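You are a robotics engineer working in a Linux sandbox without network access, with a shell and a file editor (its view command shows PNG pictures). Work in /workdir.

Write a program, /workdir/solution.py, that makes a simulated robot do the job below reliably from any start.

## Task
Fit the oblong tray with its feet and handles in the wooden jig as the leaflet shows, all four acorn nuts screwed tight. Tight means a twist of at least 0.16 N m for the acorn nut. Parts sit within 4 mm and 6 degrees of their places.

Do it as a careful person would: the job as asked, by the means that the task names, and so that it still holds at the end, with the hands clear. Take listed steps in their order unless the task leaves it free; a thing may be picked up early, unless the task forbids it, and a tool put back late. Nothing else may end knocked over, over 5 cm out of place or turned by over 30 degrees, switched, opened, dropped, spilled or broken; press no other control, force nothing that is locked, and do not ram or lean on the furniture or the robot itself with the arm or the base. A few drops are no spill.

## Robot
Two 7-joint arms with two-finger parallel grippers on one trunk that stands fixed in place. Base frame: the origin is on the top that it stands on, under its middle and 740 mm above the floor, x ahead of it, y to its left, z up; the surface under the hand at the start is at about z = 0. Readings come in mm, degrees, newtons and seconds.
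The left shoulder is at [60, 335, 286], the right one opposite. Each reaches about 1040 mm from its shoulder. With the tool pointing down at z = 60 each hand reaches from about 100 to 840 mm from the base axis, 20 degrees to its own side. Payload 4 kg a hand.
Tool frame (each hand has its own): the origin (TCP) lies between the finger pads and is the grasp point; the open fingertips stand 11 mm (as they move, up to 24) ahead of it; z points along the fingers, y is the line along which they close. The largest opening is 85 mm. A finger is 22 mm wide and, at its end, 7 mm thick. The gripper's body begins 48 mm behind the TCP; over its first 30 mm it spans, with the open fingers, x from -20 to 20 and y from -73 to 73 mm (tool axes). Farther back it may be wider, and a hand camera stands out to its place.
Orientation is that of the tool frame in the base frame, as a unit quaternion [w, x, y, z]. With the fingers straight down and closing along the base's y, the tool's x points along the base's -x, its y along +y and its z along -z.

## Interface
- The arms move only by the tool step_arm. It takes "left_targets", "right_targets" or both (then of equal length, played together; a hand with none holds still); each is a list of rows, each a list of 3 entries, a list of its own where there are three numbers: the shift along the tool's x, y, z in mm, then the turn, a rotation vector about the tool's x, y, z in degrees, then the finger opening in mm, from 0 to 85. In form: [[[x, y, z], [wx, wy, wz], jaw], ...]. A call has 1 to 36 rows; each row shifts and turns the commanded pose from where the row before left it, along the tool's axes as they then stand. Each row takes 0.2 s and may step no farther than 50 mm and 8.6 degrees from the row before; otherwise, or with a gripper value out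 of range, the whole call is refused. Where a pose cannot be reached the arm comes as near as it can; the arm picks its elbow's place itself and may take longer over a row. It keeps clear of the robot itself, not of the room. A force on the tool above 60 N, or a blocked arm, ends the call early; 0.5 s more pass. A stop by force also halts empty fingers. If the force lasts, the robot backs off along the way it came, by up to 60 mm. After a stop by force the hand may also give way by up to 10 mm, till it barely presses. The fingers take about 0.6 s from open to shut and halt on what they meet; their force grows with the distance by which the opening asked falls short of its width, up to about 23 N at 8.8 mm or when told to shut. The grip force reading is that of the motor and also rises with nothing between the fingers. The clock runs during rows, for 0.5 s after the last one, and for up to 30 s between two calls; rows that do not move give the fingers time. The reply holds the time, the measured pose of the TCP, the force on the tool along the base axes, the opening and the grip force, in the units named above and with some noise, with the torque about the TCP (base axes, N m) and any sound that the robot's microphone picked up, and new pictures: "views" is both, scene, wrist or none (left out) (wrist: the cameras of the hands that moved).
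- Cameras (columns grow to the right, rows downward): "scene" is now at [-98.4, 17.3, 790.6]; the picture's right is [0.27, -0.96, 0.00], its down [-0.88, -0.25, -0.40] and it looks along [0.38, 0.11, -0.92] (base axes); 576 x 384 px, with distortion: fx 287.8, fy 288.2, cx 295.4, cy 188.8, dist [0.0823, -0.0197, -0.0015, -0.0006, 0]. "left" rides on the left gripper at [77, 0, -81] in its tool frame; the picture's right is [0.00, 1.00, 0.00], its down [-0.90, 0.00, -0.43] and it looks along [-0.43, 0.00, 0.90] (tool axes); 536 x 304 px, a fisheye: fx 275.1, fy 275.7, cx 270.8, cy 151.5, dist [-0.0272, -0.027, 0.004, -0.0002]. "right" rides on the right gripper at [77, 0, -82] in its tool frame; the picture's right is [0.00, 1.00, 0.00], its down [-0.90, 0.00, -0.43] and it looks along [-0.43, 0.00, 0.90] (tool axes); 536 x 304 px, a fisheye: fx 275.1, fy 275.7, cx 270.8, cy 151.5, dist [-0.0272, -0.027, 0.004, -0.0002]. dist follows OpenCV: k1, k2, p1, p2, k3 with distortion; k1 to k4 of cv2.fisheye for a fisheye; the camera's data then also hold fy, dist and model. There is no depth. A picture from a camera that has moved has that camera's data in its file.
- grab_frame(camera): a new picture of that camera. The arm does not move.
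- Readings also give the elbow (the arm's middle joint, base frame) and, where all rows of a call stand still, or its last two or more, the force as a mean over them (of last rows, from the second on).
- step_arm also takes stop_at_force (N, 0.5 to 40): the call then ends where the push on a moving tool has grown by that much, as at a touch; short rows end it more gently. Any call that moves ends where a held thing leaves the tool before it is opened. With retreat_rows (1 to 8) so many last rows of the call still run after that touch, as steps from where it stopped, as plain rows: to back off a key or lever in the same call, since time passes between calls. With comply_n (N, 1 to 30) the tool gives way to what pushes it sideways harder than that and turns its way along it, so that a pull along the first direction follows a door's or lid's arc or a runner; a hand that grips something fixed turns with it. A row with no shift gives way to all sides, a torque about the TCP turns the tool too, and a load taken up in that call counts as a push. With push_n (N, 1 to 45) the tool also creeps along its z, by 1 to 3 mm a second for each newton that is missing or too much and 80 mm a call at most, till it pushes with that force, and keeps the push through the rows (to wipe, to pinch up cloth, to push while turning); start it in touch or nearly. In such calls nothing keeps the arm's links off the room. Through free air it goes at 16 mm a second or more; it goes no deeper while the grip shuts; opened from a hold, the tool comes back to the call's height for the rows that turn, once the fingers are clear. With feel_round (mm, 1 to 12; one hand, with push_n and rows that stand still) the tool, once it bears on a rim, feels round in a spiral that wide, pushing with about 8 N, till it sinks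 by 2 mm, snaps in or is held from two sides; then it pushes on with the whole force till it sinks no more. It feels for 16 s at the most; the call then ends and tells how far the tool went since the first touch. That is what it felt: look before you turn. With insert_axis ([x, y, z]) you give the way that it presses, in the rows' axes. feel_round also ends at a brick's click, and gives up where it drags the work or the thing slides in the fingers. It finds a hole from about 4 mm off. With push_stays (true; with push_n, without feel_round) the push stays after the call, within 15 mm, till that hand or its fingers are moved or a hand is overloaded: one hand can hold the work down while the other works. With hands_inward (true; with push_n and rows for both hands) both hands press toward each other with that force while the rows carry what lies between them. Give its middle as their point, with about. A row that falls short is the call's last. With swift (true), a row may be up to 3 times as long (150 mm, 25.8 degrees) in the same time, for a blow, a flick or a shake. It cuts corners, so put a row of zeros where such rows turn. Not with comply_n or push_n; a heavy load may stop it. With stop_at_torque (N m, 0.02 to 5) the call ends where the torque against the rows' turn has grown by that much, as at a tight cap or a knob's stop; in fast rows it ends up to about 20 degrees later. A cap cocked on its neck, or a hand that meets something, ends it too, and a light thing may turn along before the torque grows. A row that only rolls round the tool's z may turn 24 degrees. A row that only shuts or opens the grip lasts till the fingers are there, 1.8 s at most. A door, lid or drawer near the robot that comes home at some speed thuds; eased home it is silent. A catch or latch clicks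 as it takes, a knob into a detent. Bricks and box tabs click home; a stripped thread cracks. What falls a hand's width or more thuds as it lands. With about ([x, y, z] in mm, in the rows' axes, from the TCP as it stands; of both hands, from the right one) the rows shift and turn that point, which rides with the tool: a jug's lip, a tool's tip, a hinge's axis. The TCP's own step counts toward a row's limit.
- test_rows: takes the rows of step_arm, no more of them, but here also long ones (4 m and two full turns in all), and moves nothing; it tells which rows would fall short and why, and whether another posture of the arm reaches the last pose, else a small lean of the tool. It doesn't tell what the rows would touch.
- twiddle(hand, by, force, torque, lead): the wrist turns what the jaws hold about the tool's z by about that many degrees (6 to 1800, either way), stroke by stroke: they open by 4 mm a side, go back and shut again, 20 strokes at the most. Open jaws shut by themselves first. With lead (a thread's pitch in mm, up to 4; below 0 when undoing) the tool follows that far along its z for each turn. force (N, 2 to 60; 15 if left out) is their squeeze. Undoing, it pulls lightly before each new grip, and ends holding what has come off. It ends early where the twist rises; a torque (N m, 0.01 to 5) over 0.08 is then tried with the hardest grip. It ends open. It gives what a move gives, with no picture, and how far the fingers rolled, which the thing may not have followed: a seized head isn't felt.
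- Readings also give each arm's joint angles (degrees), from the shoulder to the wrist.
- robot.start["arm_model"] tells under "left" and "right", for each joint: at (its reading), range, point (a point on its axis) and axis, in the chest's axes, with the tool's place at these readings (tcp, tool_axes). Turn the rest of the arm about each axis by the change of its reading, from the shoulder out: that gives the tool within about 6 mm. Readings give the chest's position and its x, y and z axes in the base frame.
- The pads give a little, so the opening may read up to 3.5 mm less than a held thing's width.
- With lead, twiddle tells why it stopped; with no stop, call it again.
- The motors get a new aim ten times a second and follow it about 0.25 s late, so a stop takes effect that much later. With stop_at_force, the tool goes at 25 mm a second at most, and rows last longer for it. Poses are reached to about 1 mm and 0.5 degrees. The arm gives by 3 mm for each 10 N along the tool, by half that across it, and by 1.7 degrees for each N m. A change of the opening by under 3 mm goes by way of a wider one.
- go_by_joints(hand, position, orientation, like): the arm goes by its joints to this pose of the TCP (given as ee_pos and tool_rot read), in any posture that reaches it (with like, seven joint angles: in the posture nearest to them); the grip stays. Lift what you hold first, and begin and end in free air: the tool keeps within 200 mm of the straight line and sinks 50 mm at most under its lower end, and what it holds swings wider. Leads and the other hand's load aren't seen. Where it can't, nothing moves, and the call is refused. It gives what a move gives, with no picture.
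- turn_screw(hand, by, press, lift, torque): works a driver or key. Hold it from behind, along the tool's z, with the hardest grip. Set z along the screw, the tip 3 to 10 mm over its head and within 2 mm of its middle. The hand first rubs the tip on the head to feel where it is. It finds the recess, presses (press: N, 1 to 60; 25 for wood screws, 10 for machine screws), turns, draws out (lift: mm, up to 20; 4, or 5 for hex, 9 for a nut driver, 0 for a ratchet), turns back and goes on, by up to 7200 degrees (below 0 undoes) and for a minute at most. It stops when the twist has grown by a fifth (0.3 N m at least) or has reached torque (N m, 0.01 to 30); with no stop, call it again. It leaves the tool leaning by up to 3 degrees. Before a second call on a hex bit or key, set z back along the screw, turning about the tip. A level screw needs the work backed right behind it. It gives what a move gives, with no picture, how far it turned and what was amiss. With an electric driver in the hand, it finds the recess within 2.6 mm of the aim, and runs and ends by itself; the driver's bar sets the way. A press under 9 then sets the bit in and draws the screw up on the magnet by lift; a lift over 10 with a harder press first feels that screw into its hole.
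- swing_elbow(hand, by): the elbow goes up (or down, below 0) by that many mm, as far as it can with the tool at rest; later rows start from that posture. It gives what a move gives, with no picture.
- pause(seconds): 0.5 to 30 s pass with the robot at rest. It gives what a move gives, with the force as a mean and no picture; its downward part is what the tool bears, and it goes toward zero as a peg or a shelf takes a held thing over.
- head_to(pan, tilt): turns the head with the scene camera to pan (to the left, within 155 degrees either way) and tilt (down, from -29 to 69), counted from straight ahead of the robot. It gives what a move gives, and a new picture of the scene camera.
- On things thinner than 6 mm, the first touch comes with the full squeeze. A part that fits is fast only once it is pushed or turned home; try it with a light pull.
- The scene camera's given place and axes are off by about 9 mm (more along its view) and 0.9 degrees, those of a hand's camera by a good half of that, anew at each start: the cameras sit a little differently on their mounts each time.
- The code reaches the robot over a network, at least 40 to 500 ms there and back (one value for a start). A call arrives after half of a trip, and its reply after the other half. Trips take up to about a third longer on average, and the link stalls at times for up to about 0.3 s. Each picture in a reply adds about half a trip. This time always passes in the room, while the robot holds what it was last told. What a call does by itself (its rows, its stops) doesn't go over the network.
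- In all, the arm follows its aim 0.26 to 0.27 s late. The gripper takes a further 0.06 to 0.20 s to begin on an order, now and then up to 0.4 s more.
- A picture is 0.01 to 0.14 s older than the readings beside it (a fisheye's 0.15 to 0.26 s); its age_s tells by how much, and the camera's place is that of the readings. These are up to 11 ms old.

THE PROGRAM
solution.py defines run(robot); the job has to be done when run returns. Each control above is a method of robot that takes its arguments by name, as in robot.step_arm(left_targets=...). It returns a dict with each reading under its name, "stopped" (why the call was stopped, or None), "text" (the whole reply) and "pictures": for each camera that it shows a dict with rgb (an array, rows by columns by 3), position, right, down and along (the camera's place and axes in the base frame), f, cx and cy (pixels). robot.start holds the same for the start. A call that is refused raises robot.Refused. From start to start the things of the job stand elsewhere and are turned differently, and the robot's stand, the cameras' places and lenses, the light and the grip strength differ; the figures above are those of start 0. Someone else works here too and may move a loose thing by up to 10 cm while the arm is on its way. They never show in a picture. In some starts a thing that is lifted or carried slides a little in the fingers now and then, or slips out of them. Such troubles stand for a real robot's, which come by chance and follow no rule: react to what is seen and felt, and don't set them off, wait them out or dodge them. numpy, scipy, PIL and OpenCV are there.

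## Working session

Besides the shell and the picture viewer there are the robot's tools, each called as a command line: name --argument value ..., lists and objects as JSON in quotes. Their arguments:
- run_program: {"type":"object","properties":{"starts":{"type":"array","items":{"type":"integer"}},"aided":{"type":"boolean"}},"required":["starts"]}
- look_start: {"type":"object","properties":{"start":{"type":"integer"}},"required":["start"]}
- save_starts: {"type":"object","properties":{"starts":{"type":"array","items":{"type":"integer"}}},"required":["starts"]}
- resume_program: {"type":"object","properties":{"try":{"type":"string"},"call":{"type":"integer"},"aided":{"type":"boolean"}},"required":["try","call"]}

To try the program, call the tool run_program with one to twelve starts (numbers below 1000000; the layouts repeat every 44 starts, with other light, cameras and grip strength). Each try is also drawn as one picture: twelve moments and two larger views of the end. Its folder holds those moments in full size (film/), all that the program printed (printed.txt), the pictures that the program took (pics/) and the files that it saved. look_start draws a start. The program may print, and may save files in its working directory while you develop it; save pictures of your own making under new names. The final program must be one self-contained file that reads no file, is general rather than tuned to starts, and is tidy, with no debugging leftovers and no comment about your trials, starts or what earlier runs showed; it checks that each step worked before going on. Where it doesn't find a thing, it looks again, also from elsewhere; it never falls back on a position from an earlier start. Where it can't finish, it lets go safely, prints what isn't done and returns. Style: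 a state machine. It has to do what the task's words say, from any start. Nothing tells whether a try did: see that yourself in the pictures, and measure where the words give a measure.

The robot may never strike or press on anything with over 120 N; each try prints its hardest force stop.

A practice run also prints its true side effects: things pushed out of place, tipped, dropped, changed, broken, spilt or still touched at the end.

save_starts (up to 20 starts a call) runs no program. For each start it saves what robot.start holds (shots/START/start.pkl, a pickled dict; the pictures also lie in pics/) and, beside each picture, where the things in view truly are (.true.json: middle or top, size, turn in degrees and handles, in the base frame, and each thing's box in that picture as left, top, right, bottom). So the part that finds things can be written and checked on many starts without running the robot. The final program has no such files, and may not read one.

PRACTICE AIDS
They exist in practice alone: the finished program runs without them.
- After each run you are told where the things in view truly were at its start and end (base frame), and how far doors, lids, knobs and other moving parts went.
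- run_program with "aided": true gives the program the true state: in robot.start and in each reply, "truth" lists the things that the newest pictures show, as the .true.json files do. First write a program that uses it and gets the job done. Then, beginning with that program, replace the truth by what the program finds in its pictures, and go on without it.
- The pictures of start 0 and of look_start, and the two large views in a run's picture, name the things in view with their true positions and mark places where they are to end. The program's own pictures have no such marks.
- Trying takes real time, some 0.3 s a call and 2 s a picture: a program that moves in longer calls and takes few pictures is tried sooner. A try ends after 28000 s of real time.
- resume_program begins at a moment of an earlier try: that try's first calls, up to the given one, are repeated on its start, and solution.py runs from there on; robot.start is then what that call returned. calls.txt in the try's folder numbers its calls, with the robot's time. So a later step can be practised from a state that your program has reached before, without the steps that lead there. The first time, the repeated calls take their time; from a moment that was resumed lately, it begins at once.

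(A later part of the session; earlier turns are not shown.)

```bash
cd /workdir && sed -n 1,620p solution.py
```

```text
"""Fits the footed tray together in its jig: four feet, the tray, two handles, four acorn nuts.

Lengths are in mm and angles in degrees.  A pose is a 4 x 4 matrix in the base frame.
"""
import itertools
from collections import Counter
from contextlib import suppress
from dataclasses import dataclass, field
from functools import cached_property, lru_cache

import cv2
import numpy as np
from scipy.spatial.distance import cdist
from scipy.spatial.transform import Rotation


# ---------------------------------------------------------------- poses

def vec(*values):
    return np.array(values, float)


def shift(x=0.0, y=0.0, z=0.0):
    pose = np.eye(4)
    pose[:3, 3] = x, y, z
    return pose


def turn(x=0.0, y=0.0, z=0.0):
    """A turn about the origin, given as a rotation vector."""
    pose = np.eye(4)
    pose[:3, :3] = cv2.Rodrigues(np.radians(vec(x, y, z)))[0]
    return pose


def upright(x, y, z=0.0, yaw=0.0):
    return shift(x, y, z) @ turn(z=yaw)


def inverse(pose):
    result = np.eye(4)
    result[:3, :3] = pose[:3, :3].T
    result[:3, 3] = -pose[:3, :3].T @ pose[:3, 3]
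    return result


def carry(pose, points):
    """The points of a pose's own frame, in the frame that the pose is given in."""
    return np.asarray(points, float) @ pose[:3, :3].T + pose[:3, 3]


def nudged(pose, twist):
    """The pose, shifted by twist[:3] and turned about its own origin by twist[3:], on the outer axes."""
    result = turn(*twist[3:]) @ pose
    result[:3, 3] = pose[:3, 3] + twist[:3]
    return result


def twist_between(start, end):
    """The twist that nudges one pose into the other."""
    rotation = Rotation.from_matrix(end[:3, :3] @ start[:3, :3].T)
    return np.r_[end[:3, 3] - start[:3, 3], rotation.as_rotvec(degrees=True)]


def gap(one, other):
    """How far apart two poses are: distance and angle."""
    twist = twist_between(one, other)
    return np.linalg.norm(twist[:3]), np.linalg.norm(twist[3:])


def place(pose):
    return pose[:3, 3].copy()


def yaw_of(pose):
    return np.degrees(np.arctan2(pose[1, 0], pose[0, 0]))


def tilt_of(pose):
    return np.degrees(np.arccos(np.clip(pose[2, 2], -1, 1)))


def apart(one, other):
    """The level distance between two poses."""
    return np.linalg.norm(one[:2, 3] - other[:2, 3])


def unit(vectors):
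    return vectors / (np.linalg.norm(vectors, axis=-1, keepdims=True) + 1e-12)


# ---------------------------------------------------------------- the things of the job

def lathe(profile, count=24):
    """Points on a solid of revolution about z, from its (radius, height) profile."""
    angles = np.linspace(0, 2 * np.pi, count, endpoint=False)
    return np.array([(r * np.cos(a), r * np.sin(a), z) for r, z in profile for a in angles])


def box(xs, ys, zs):
    return np.array(list(itertools.product(xs, ys, zs)), float)


def oval(half_length, half_width, z, count=96):
    """The tray's outline, a superellipse."""
    angles = np.linspace(0, 2 * np.pi, count, endpoint=False)
    cos, sin = np.cos(angles), np.sin(angles)
    radius = (cos ** 4 + sin ** 4) ** -0.25
    return np.c_[half_length * radius * cos, half_width * radius * sin, np.full(count, float(z))]


def rod(start, end, radius):
    ball = lathe([(radius * np.cos(a), radius * np.sin(a)) for a in np.radians([-70, -35, 0, 35, 70])], 10)
    return np.vstack([ball + start, ball + end])


SHEET = shift(0, -27, 132.5) @ turn(x=-27.5)    # the middle of the leaflet's printed side, which leans back
SHEET_HALF = vec(210, 149.4)


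def sheet_points(xs, heights):
    return carry(SHEET, box(xs, (0,), (vec(*heights) / SHEET[2, 3] - 1) * SHEET_HALF[1]))


JIG_HALF = (135.0, 80.0)
JIG_TOP = 18.0
JIG_EDGE = 16.4     # where the bevelled edges show
POCKET_HALF = 12.0
POCKET_FLOOR = 11.0
STUD_X, STUD_Y = 102.0, 52.0
STUDS = [(i * STUD_X, j * STUD_Y) for i in (1, -1) for j in (1, -1)]

# Each shape is a list of convex pieces, with the origin in the middle of its underside.
SHAPES = {
    'foot': [box((-10.9, 10.9), (-10.9, 10.9), (0, 7.3)),
             lathe([(8, 7), (11.2, 10.5), (11.4, 19), (9.6, 22.5), (6.5, 24.5)]),
             lathe([(6.5, 25), (11.1, 29), (11.1, 31)]),
             lathe([(2.55, 31), (2.55, 46), (1.7, 47)], 12)],
    'nut': [lathe([(9.3, 0), (11.8, 6.1), (11.5, 16.6), (9.5, 21.2), (6.8, 25.1), (1.5, 29)])],
    'handle': [np.vstack([lathe([(10, 0), (10, 3)]) + (0, side * STUD_Y, 0) for side in (1, -1)]),
               lathe([(5.8, -10), (5.8, 10)])[:, [0, 2, 1]] + (0, 0, 44.5)]
              + [rod((0, side * y0, z0), (0, side * y1, z1), radius)
                 for side in (1, -1)
                 for y0, z0, y1, z1, radius in ((17, 3, 17, 5, 5), (17, 5, 21, 32, 3), (21, 32, 17, 42, 3.5),
                                                (17, 42, 10, 44.5, 4))],
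    'tray': [np.vstack([oval(149.1, 99.6, 23.2), oval(136, 87, 0)])],
    'holes': [box((-STUD_X, STUD_X), (-STUD_Y, STUD_Y), (1.5,))],
    'leaflet': [np.vstack([sheet_points((-210, 210), (0, 265)), box((-210, 210), (96,), (0,))])],
    'jig': [box((-JIG_HALF[0], JIG_HALF[0]), (-JIG_HALF[1], JIG_HALF[1]), (0, JIG_TOP))],
}


@lru_cache(maxsize=None)
def middle(kind):
    points = np.vstack(SHAPES[kind])
    return (points.min(0) + points.max(0)) / 2


def underside(kind, pose):
    """The height of a thing's lowest point."""
    return carry(pose, np.vstack(SHAPES[kind]))[:, 2].min()


# ---------------------------------------------------------------- the robot's body

SIDES = ('left', 'right')
OUTWARD = {'left': 1, 'right': -1}
SHOULDER = {side: vec(60, 330 * OUTWARD[side], 286) for side in SIDES}
UPPER_ARM, FOREARM, HAND = 420.8, 314.3, 309.6
SPAN = (256.0, 725.0)                       # from the shoulder to the wrist
JOINT_LOW = vec(-170, -120, -1, 2, -165, 14, -168)
JOINT_HIGH = vec(170, 120, 1, 144, 165, 115, 168)
DOWN = np.diag([-1.0, 1.0, -1.0, 1.0])      # the tool, pointing down and closing along y
OPEN = 85.0


def wrapped(angle, period=360.0):
    return (angle + period / 2) % period - period / 2


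def wrist_of(tools):
    return tools[..., :3, 3] - HAND * tools[..., :3, 2]


def posture(side, tools):
    """Joint angles and elbow's place for tool poses, with the elbow at its highest."""
    reach = wrist_of(tools) - SHOULDER[side]
    bearing = np.arctan2(reach[..., 1], reach[..., 0])
    cosine = (np.sum(reach ** 2, -1) - UPPER_ARM ** 2 - FOREARM ** 2) / (2 * UPPER_ARM * FOREARM)
    bend = np.arccos(np.clip(cosine, -1, 1))
    lean = (np.arctan2(np.hypot(reach[..., 0], reach[..., 1]), reach[..., 2])
            - np.arctan2(FOREARM * np.sin(bend), UPPER_ARM + FOREARM * np.cos(bend)))

    def heading(slope):
        return np.stack([np.sin(slope) * np.cos(bearing), np.sin(slope) * np.sin(bearing), np.cos(slope)], -1)

    forearm, under = heading(lean + bend), heading(lean + bend + np.pi / 2)
    wrist = np.stack([under, np.cross(forearm, under), forearm], -2) @ tools[..., :3, :3]
    sign = OUTWARD[side]
    joints = np.stack([-sign * bearing, lean, 0 * lean, bend,
                       sign * np.arctan2(wrist[..., 1, 2], wrist[..., 0, 2]),
                       np.arccos(np.clip(wrist[..., 2, 2], -1, 1)),
                       np.pi + sign * np.arctan2(wrist[..., 2, 1], -wrist[..., 2, 0])], -1)
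    return wrapped(np.degrees(joints)), SHOULDER[side] + UPPER_ARM * heading(lean)


def forward(side, joints):
    """For joint angles: the tool's pose, the elbow's place, and the tool's twist for a degree of each joint."""
    sign = OUTWARD[side]
    own_axes = np.array([(0, 0, -sign), *[(0, 1, 0), (0, 0, sign)] * 3])
    pose, points, axes = shift(*SHOULDER[side]), [], []
    angles = joints - vec(0, 0, 0, 0, 0, 0, 180)
    for axis, angle, length in zip(own_axes, angles, (0, 0, UPPER_ARM, 0, FOREARM, 0, HAND)):
        points.append(place(pose))
        axes.append(pose[:3, :3] @ axis)
        pose = pose @ turn(*axis * angle) @ shift(z=length)
    return pose, points[3], np.c_[np.radians(np.cross(axes, place(pose) - points)), axes].T


def trace(side, joints, tools):
    """The elbow's places along a way and the joints at its end; the robot turns its joints as little as it can."""
    elbows = []
    for tool in np.repeat(tools, 2, 0):
        pose, elbow, slopes = forward(side, joints)
        joints = joints + slopes.T @ np.linalg.solve(slopes @ slopes.T + 0.002 * np.eye(6), twist_between(pose, tool))
        elbows.append(elbow)
    return np.array(elbows[1::2]), joints


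def finger_blocks(jaw):
    """Both fingers as blocks in the tool frame; the tips move forward as they close."""
    half = jaw / 2
    joint = np.sqrt(57.5 ** 2 - (half - 5.7) ** 2) - 77.5
    finger = [((-11, 11), (half, half + 7), (joint + 25, joint + 44.5)),
              ((-11, 11), (half, half + 12), (joint + 5, joint + 25)),
              ((-14, 14), (half, half + 31), (joint - 17, joint + 5)),
              ((-18, 18), (half + 8, max(half + 31, 60)), (-80, joint - 15))]
    return [box(xs, sign * vec(*ys), zs) for xs, ys, zs in finger for sign in (1, -1)]


def balls_in(points):
    """Balls (x, y, z, radius) that fill the bounding box of the points."""
    low, high = points.min(0), points.max(0)
    radius = max(np.min(high - low) / 2, 3.0)
    rows = [np.linspace(a + radius, b - radius, int(np.ceil((b - a) / (2 * radius) - 0.1))) if b - a > 2.2 * radius
            else [(a + b) / 2] for a, b in zip(low, high)]
    return np.array([(*centre, 1.12 * radius) for centre in itertools.product(*rows)])


def balls_along(start, end, radius, count):
    steps = np.linspace(0, 1, count)[:, None]
    centres = np.asarray(start)[..., None, :] * (1 - steps) + np.asarray(end)[..., None, :] * steps
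    return np.concatenate([centres, np.full(centres.shape[:-1] + (1,), float(radius))], -1)


def carry_balls(poses, balls):
    centres = balls[:, :3] @ np.swapaxes(poses[..., :3, :3], -1, -2) + poses[..., None, :3, 3]
    return np.concatenate([centres, np.broadcast_to(balls[:, 3:], centres.shape[:-1] + (1,))], -1)


@lru_cache(maxsize=None)
def hand_balls(jaw):
    blocks = finger_blocks(jaw) + [box((-20, 20), (-42, 42), (-105, -48)), box((-54, -20), (-18, 18), (-120, -84)),
                                   box((64, 99), (-18, 18), (-116, -82)), box((30, 83), (-45, 45), (-175, -135))]
    return np.vstack([balls_in(block) for block in blocks] + [balls_along((0, 0, -125), (0, 0, -HAND), 46, 6)])


def link_balls(side, elbow, wrist):
    return np.concatenate([balls_along(SHOULDER[side], elbow, 64, 9), balls_along(elbow, wrist, 48, 8)], -2)


TRUNK = np.vstack([balls_along((-30, 0, 115), (-95, 0, 600), 28, 14), balls_along((-55, 0, 100), (48, 0, 100), 34, 4),
                   balls_along((0, 0, 20), (0, 0, 50), 56, 2)]
                  + [balls_along(SHOULDER[side] * (1, 1, 0), SHOULDER[side], 54, 8) for side in SIDES]
                  + [np.r_[SHOULDER[side], 82] for side in SIDES])


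# ---------------------------------------------------------------- pictures

TABLE_WOOD = vec(120, 91, 71)


class Lens:
    """A camera at the moment of a picture; `mount` is the twist that corrects its given place."""

    def __init__(self, picture, mount=np.zeros(6)):
        left, _, right = np.linalg.svd(np.array([picture[k] for k in ('right', 'down', 'along')], float).T)
        given = shift(*picture['position'])
        given[:3, :3] = left @ right
        self.pose = given @ shift(*mount[:3]) @ turn(*mount[3:])
        self.focal = vec(picture['f'], picture.get('fy', picture['f']))
        self.centre = vec(picture['cx'], picture['cy'])
        self.dist = np.r_[picture.get('dist', []), np.zeros(5)]
        self.fisheye = picture.get('model') == 'fisheye'
        self.height, self.width = picture['rgb'].shape[:2]

    def project(self, points):
        local = (np.asarray(points, float) - self.pose[:3, 3]) @ self.pose[:3, :3]
        k = self.dist
        if self.fisheye:
            radius = np.hypot(local[..., 0], local[..., 1]) + 1e-9
            angle = np.minimum(np.arctan2(radius, local[..., 2]), 1.4)
            square = angle ** 2
            bent = angle * (1 + square * (k[0] + square * (k[1] + square * (k[2] + square * k[3]))))
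            return local[..., :2] * (bent / radius)[..., None] * self.focal + self.centre
        depth = np.maximum(local[..., 2], np.hypot(local[..., 0], local[..., 1]) / 2 + 1e-9)
        x, y = local[..., 0] / depth, local[..., 1] / depth
        square = x * x + y * y
        gain = 1 + square * (k[0] + square * (k[1] + square * k[4]))
        bent = np.stack([x * gain + 2 * k[2] * x * y + k[3] * (square + 2 * x * x),
                         y * gain + 2 * k[3] * x * y + k[2] * (square + 2 * y * y)], -1)
        return bent * self.focal + self.centre

    def rays(self, pixels):
        flat = (np.asarray(pixels, float) - self.centre) / self.focal
        bent = np.linalg.norm(flat, axis=-1) + 1e-12
        k = self.dist
        terms = k[:4] if self.fisheye else k[[0, 1, 4]]
        plain = bent
        for _ in range(12):
            plain = bent / (1 + sum(term * plain ** (2 * n + 2) for n, term in enumerate(terms)))
        angle = plain if self.fisheye else np.arctan(plain)
        local = np.concatenate([flat * (np.sin(angle) / bent)[..., None], np.cos(angle)[..., None]], -1)
        return local @ self.pose[:3, :3].T

    def on_level(self, pixels, z):
        """Where the pixels' rays meet the level plane at height z."""
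        rays = self.rays(pixels)
        return self.pose[:3, 3] + rays * ((z - self.pose[2, 3]) / np.minimum(rays[..., 2], -1e-3))[..., None]


def ramp(values, start, end):
    return np.clip((values - start) / (end - start), 0, 1)


def table_colour(picture):
    """The colour of the table's wood: the reddest of the common colours in front of the robot."""
    colours = cv2.blur(picture['rgb'].astype(np.float32), (3, 3))[::3, ::3] + 1
    rows, columns = np.indices(colours.shape[:2]) * 3
    ground = Lens(picture).on_level(np.stack([columns, rows], -1), 0)
    hues = colours[..., 1:] / colours[..., :2]
    brown = (np.all((hues > 0.6) & (hues < 0.92), -1) & (colours[..., 0] > 45)
             & np.all(np.abs(ground[..., :2] - (350, 0)) < 480, -1))
    if np.count_nonzero(brown) < 100:
        return TABLE_WOOD
    colours, hues = colours[brown], hues[brown]
    near = hues[:, 0] < np.percentile(hues[:, 0], 15) + 0.05
    for _ in range(6):
        near = np.all(np.abs(hues - np.median(hues[near], 0)) < 0.05, 1)
    return colours[near].mean(0)


class View:
    """A picture, with its colours judged against the table's and with the robot masked out."""

    def __init__(self, picture, camera, balls, blocks):
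        self.picture, self.camera = picture, camera
        self.smooth = cv2.GaussianBlur((picture['rgb'] * (TABLE_WOOD / camera.wood)).astype(np.float32), (0, 0), 0.6)
        self.contrasts = {}
        self.refocus()
        lens = self.lens
        hidden = np.zeros(self.smooth.shape[:2], np.uint8)
        if lens.fisheye:
            hidden[:] = 1
            cv2.circle(hidden, tuple(int(c) for c in lens.centre), int(0.97 * lens.focal[0]), 0, -1)
        sight = unit(balls[:, :3] - place(lens.pose))
        across = unit(np.cross(sight, (0.1, 0.2, 1.0)))
        angles = np.linspace(0, 2 * np.pi, 12, endpoint=False)[:, None]
        rims = balls[:, None, :3] + balls[:, None, 3:] * (across[:, None] * np.cos(angles)
                                                          + np.cross(sight, across)[:, None] * np.sin(angles))
        for points in list(rims[sight @ lens.pose[:3, 2] > 0.35]) + blocks:
            cv2.fillConvexPoly(hidden, cv2.convexHull(np.round(lens.project(points)).astype(np.int32)), 1)
        self.clear = cv2.dilate(hidden, np.ones((3, 3), np.uint8)) == 0
        self.clear[[0, 1, -2, -1]] = self.clear[:, [0, 1, -2, -1]] = False

    def refocus(self):
        self.lens = Lens(self.picture, self.camera.mount)

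    @cached_property
    def tones(self):
        """How much greener, bluer and lighter than the table each pixel is, as logarithms."""
        logs = np.log((self.smooth + 4) / (TABLE_WOOD + 4).astype(np.float32))
        return logs[..., 1] - logs[..., 0], logs[..., 2] - logs[..., 1], logs[..., 1]

    def likeness(self, stuff):
        """From 0 to 1 for each pixel: how much it looks like that stuff."""
        green, blue, light = self.tones
        if stuff == 'wood':
            return ramp(np.abs(green), 0.12, 0.07) * ramp(np.abs(blue), 0.16, 0.09)
        if stuff == 'pine':
            return ramp(green, 0.14, 0.09) * ramp(blue, -0.05, -0.11) * ramp(blue, -0.4, -0.3) * ramp(light, -0.1, 0.15)
        if stuff == 'steel':
            return ramp(green, 0.07, 0.13)
        if stuff == 'paper':
            return ramp(green, 0.08, 0.15) * ramp(light, 0.1, 0.45)
        if stuff == 'glare':
            return ramp(green, 0.06, 0.14) * ramp(light, 0.3, 0.5)
        if stuff == 'speck':
            return ramp(np.hypot(np.maximum(green, 0), np.minimum(blue, 0)), 0.1, 0.26)
        if stuff == 'bare brass':
            return ramp(blue, -0.38, -0.58)
        return ramp(blue, -0.22, -0.46)     # brass

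    def share_round(self, image, size):
        """The image's mean over the clear pixels in a square round each pixel."""
        clear = self.clear.astype(np.float32)
        return cv2.blur(image * clear, (size, size)) / (cv2.blur(clear, (size, size)) + 0.01)

    @cached_property
    def washed_out(self):
        return (self.picture['rgb'].min(-1) > 235).astype(np.float32)

    def contrast(self, kind):
        """An image that is higher on that kind of thing than around it."""
        group = kind if kind in ('jig', 'tray', 'holes', 'leaflet') else 'part'
        if group not in self.contrasts:
            green, blue, light = self.tones
            if group == 'jig':
                image = self.smooth.mean(-1) / 80 * (1 - self.likeness('steel'))
            elif group == 'tray':
                image = np.maximum(ramp(green - blue, 0.08, 0.25), self.likeness('steel'))
            elif group == 'holes':
                image = ramp(green, 0.03, 0.2) + 0.6 * light
            elif group == 'leaflet':
                image = self.likeness('paper')
            else:
                off_tray = ramp(self.share_round(self.likeness('steel'), int(self.lens.focal[0] / 3)), 0.4, 0.25)
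                image = np.maximum(self.likeness('brass'), self.likeness('glare') * off_tray)
            self.contrasts[group] = image
        return self.contrasts[group]

    def sharpness(self, point):
        """Pixels for each mm at that point."""
        return self.lens.focal[0] / np.linalg.norm(point - place(self.lens.pose))

    def sample(self, image, points):
        """The image at the points' pixels; 0 where they aren't to be seen."""
        pixels = self.lens.project(points).astype(np.float32)
        return cv2.remap((image * self.clear).astype(np.float32), pixels[..., 0], pixels[..., 1], cv2.INTER_LINEAR)


@dataclass
class Camera:
    wood: np.ndarray
    mount: np.ndarray = field(default_factory=lambda: np.zeros(6))


# ---------------------------------------------------------------- fitting a thing's edges to pictures

def ring(points):
    """The segments of a closed line."""
    return np.stack([points, np.roll(points, -1, 0)], 1)


def square(x, y, half_x, half_y, z):
    return box((x - half_x, x + half_x), (y - half_y, y + half_y), (z,))[[0, 1, 3, 2]]


# Edges other than the silhouette; seen from above, the thing lies to their right.
CREASES = {
    'jig': np.vstack([ring(square(0, 0, *JIG_HALF, JIG_EDGE))]
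                     + [ring(square(x, y, POCKET_HALF, POCKET_HALF, JIG_EDGE - 0.5)[::-1]) for x, y in STUDS]),
    'holes': np.vstack([ring(lathe([(3.7, 1.5)], 16) + (x, y, 0)) for x, y in STUDS]),
    'leaflet': ring(sheet_points((-210, 210), (0, 265))[[0, 1, 3, 2]]),
}


def silhouette(kind, pose, eye):
    """The outline of each convex piece as seen from the eye: its corners, and its walls of sight."""
    eye = carry(inverse(pose), eye)
    ahead = unit(middle(kind) - eye)
    across = unit(np.cross(ahead, (0.3, 0.4, 0.1)))
    axes = np.stack([across, np.cross(ahead, across)], 1)
    outlines = []
    for piece in SHAPES[kind]:
        flat = (piece - eye) @ axes / np.maximum((piece - eye) @ ahead, 1.0)[:, None]
        corners = piece[cv2.convexHull(flat.astype(np.float32), returnPoints=False)[:, 0]]
        outlines.append((corners, unit(np.cross(corners - eye, np.roll(corners, -1, 0) - eye))))
    return eye, outlines


def edge_points(kind, pose, lens):
    """Points along the edges that the lens sees, in the thing's frame, and the edges' directions."""
    if kind in CREASES:
        segments, outlines = CREASES[kind], []
    else:
        eye, outlines = silhouette(kind, pose, place(lens.pose))
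        segments = np.vstack([ring(corners) for corners, _ in outlines])
    ends = lens.project(carry(pose, segments))
    run = np.r_[0, np.cumsum(np.linalg.norm(ends[:, 1] - ends[:, 0], axis=1))]
    spots = np.interp(np.linspace(0, run[-1], int(np.clip(run[-1] / 2, 30, 260)) + 2)[1:-1], run, np.arange(len(run)))
    first, last = np.swapaxes(segments[spots.astype(int)], 0, 1)
    points, directions = first + (last - first) * (spots % 1)[:, None], unit(last - first)
    shown = np.ones(len(points), bool)
    for _, walls in outlines:
        shown &= np.min((points - eye) @ walls.T, 1) < 0.05
    return points[shown], directions[shown]


class Edges:
    """Where a view shows the edges of a thing that is about at the given pose, looked for within `reach` pixels."""

    def __init__(self, view, kind, pose, reach):
        self.view = view
        points, directions = edge_points(kind, pose, view.lens)
        pixels = view.lens.project(carry(pose, points))
        along = unit(view.lens.project(carry(pose, points + 0.1 * directions)) - pixels)
        outward = np.c_[along[:, 1], -along[:, 0]]
        offsets = np.arange(-reach - 2, reach + 2.1, 0.5)
        lines = (pixels[:, None] + outward[:, None] * offsets[:, None]).astype(np.float32)

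        def across(image):
            return cv2.remap(image, lines[..., 0], lines[..., 1], cv2.INTER_CUBIC)

        inside = across(view.contrast(kind))
        clear = across(view.clear.astype(np.float32)) > 0.9
        fall = (inside[:, :-8] + inside[:, 2:-6] - inside[:, 6:-2] - inside[:, 8:]) / 2
        fall *= clear[:, 1:-7] & clear[:, 7:-1]
        colours = across(view.smooth)
        slope = np.linalg.norm(colours[:, 3:-5] - colours[:, 5:-3], axis=-1)
        offsets = offsets[4:-4]
        rough = np.argmax(fall * (1 - 0.3 * np.abs(offsets) / reach), 1)
        near = np.abs(offsets - offsets[rough, None]) < 1.1
        rows, best = np.arange(len(points)), np.clip(np.argmax(slope * near, 1), 1, len(offsets) - 2)
        before, peak, after = (slope[rows, best + k] for k in (-1, 0, 1))
        curve = np.minimum(before - 2 * peak + after, -1e-6)
        found = offsets[best] + np.clip(0.25 * (before - after) / curve, -0.5, 0.5)
        both_sides = len(offsets) // 2 + np.array([1, 7])
        in_view = clear[:, both_sides].all(1) & (across(view.washed_out)[:, both_sides].min(1) < 0.5)
        good = in_view & (fall[rows, rough] > 0.15)
        self.points, self.outward = points[good], outward[good]
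        self.pixels = (pixels + outward * found[:, None])[good]
        self.expected, self.total = np.count_nonzero(in_view), len(points)

    def misfit(self, pose):
        return np.sum((self.view.lens.project(carry(pose, self.points)) - self.pixels) * self.outward, 1)


def settle(measure, slack, reaches):
    """The numbers that bring a model's edges onto those seen; `slack` is how far each may be from zero.

    measure(numbers, reach) looks for the edges and returns their misfit as a function of the numbers.
    """
    numbers, free = np.zeros(len(slack)), np.flatnonzero(slack)
    stiffness = np.diag(1 / np.asarray(slack, float)[free] ** 2)
    for reach in reaches:
        misfit = measure(numbers, reach)
        errors = misfit(numbers)
        slopes = np.stack([(misfit(numbers + 0.05 * np.eye(len(slack))[k]) - errors) / 0.05 for k in free], 1)
        step = np.zeros(len(free))
        for scale in reach * vec(1, 0.6, 0.4, 0.25, 0.25):
            weighted = slopes.T / (1 + ((errors + slopes @ step) / scale) ** 2)
            step = -np.linalg.solve(weighted @ slopes + stiffness, weighted @ errors + stiffness @ numbers[free])
        numbers[free] += step
    return numbers


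@dataclass
class Fit:
    pose: np.ndarray
    match: float    # the share of the edges in view that the pictures bear out
    seen: float     # the share of all edges that are in view
    snug: float     # like the match, but each edge counts for more the nearer it is


def fit(kind, pose, views, slack, reaches=(5, 3, 2, 1.5), axes=np.eye(4)):
    """Refines a pose by a twist about the thing's middle, on the given axes."""
    pivot = shift(*carry(pose, middle(kind)))
    pivot[:3, :3] = axes[:3, :3]

    def moved(twist):
        return pivot @ shift(*twist[:3]) @ turn(*twist[3:]) @ inverse(pivot) @ pose

    def measure(twist, reach):
        edges[:] = [Edges(view, kind, moved(twist), reach) for view in views]
        return misfit

    def misfit(twist):
        return np.concatenate([seen.misfit(moved(twist)) for seen in edges])

    edges = []
    twist = settle(measure, slack, reaches)
    expected = sum(seen.expected for seen in edges)
    errors = np.abs(misfit(twist))
    return Fit(moved(twist), match=np.count_nonzero(errors < 1) / max(expected, 1),
               seen=expected / sum(seen.total for seen in edges),
               snug=np.sum(1 / (1 + (errors / 0.5) ** 2)) / max(expected, 1))


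def calibrate(jig, views):
    """Refines the jig's pose and the mounts of the views' cameras together; returns the pose and each view's match."""
    cameras = list({id(view.camera): view.camera for view in views}.values())
    mounts = np.array([camera.mount for camera in cameras])

    def apply(numbers):
        for camera, mount in zip(cameras, mounts + numbers[3:].reshape(-1, 6)):
            camera.mount = mount
        for view in views:
            view.refocus()
        return nudged(jig, vec(*numbers[:2], 0, 0, 0, numbers[2]))

    def measure(numbers, reach):
        pose = apply(numbers)
        edges[:] = [Edges(view, 'jig', pose, reach) for view in views]
        return misfit

    def misfit(numbers):
        pose = apply(numbers)
        return np.concatenate([seen.misfit(pose) for seen in edges])

    edges = []
    slack = np.r_[30, 30, 5, [4, 4, 4, 0.4, 0.4, 0.4] * len(cameras)]
    pose = apply(settle(measure, slack, (22, 16, 10, 6, 3, 2, 1.5, 1.5)))
    return pose, [np.count_nonzero(np.abs(seen.misfit(pose)) < 1) / max(seen.expected, 1) for seen in edges]


# ---------------------------------------------------------------- finding the large things

CELL = 8.0
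FLOOR_PLAN = np.stack(np.meshgrid(np.arange(-400, 1400, CELL), np.arange(-1000, 1000, CELL), indexing='ij'), -1)
```

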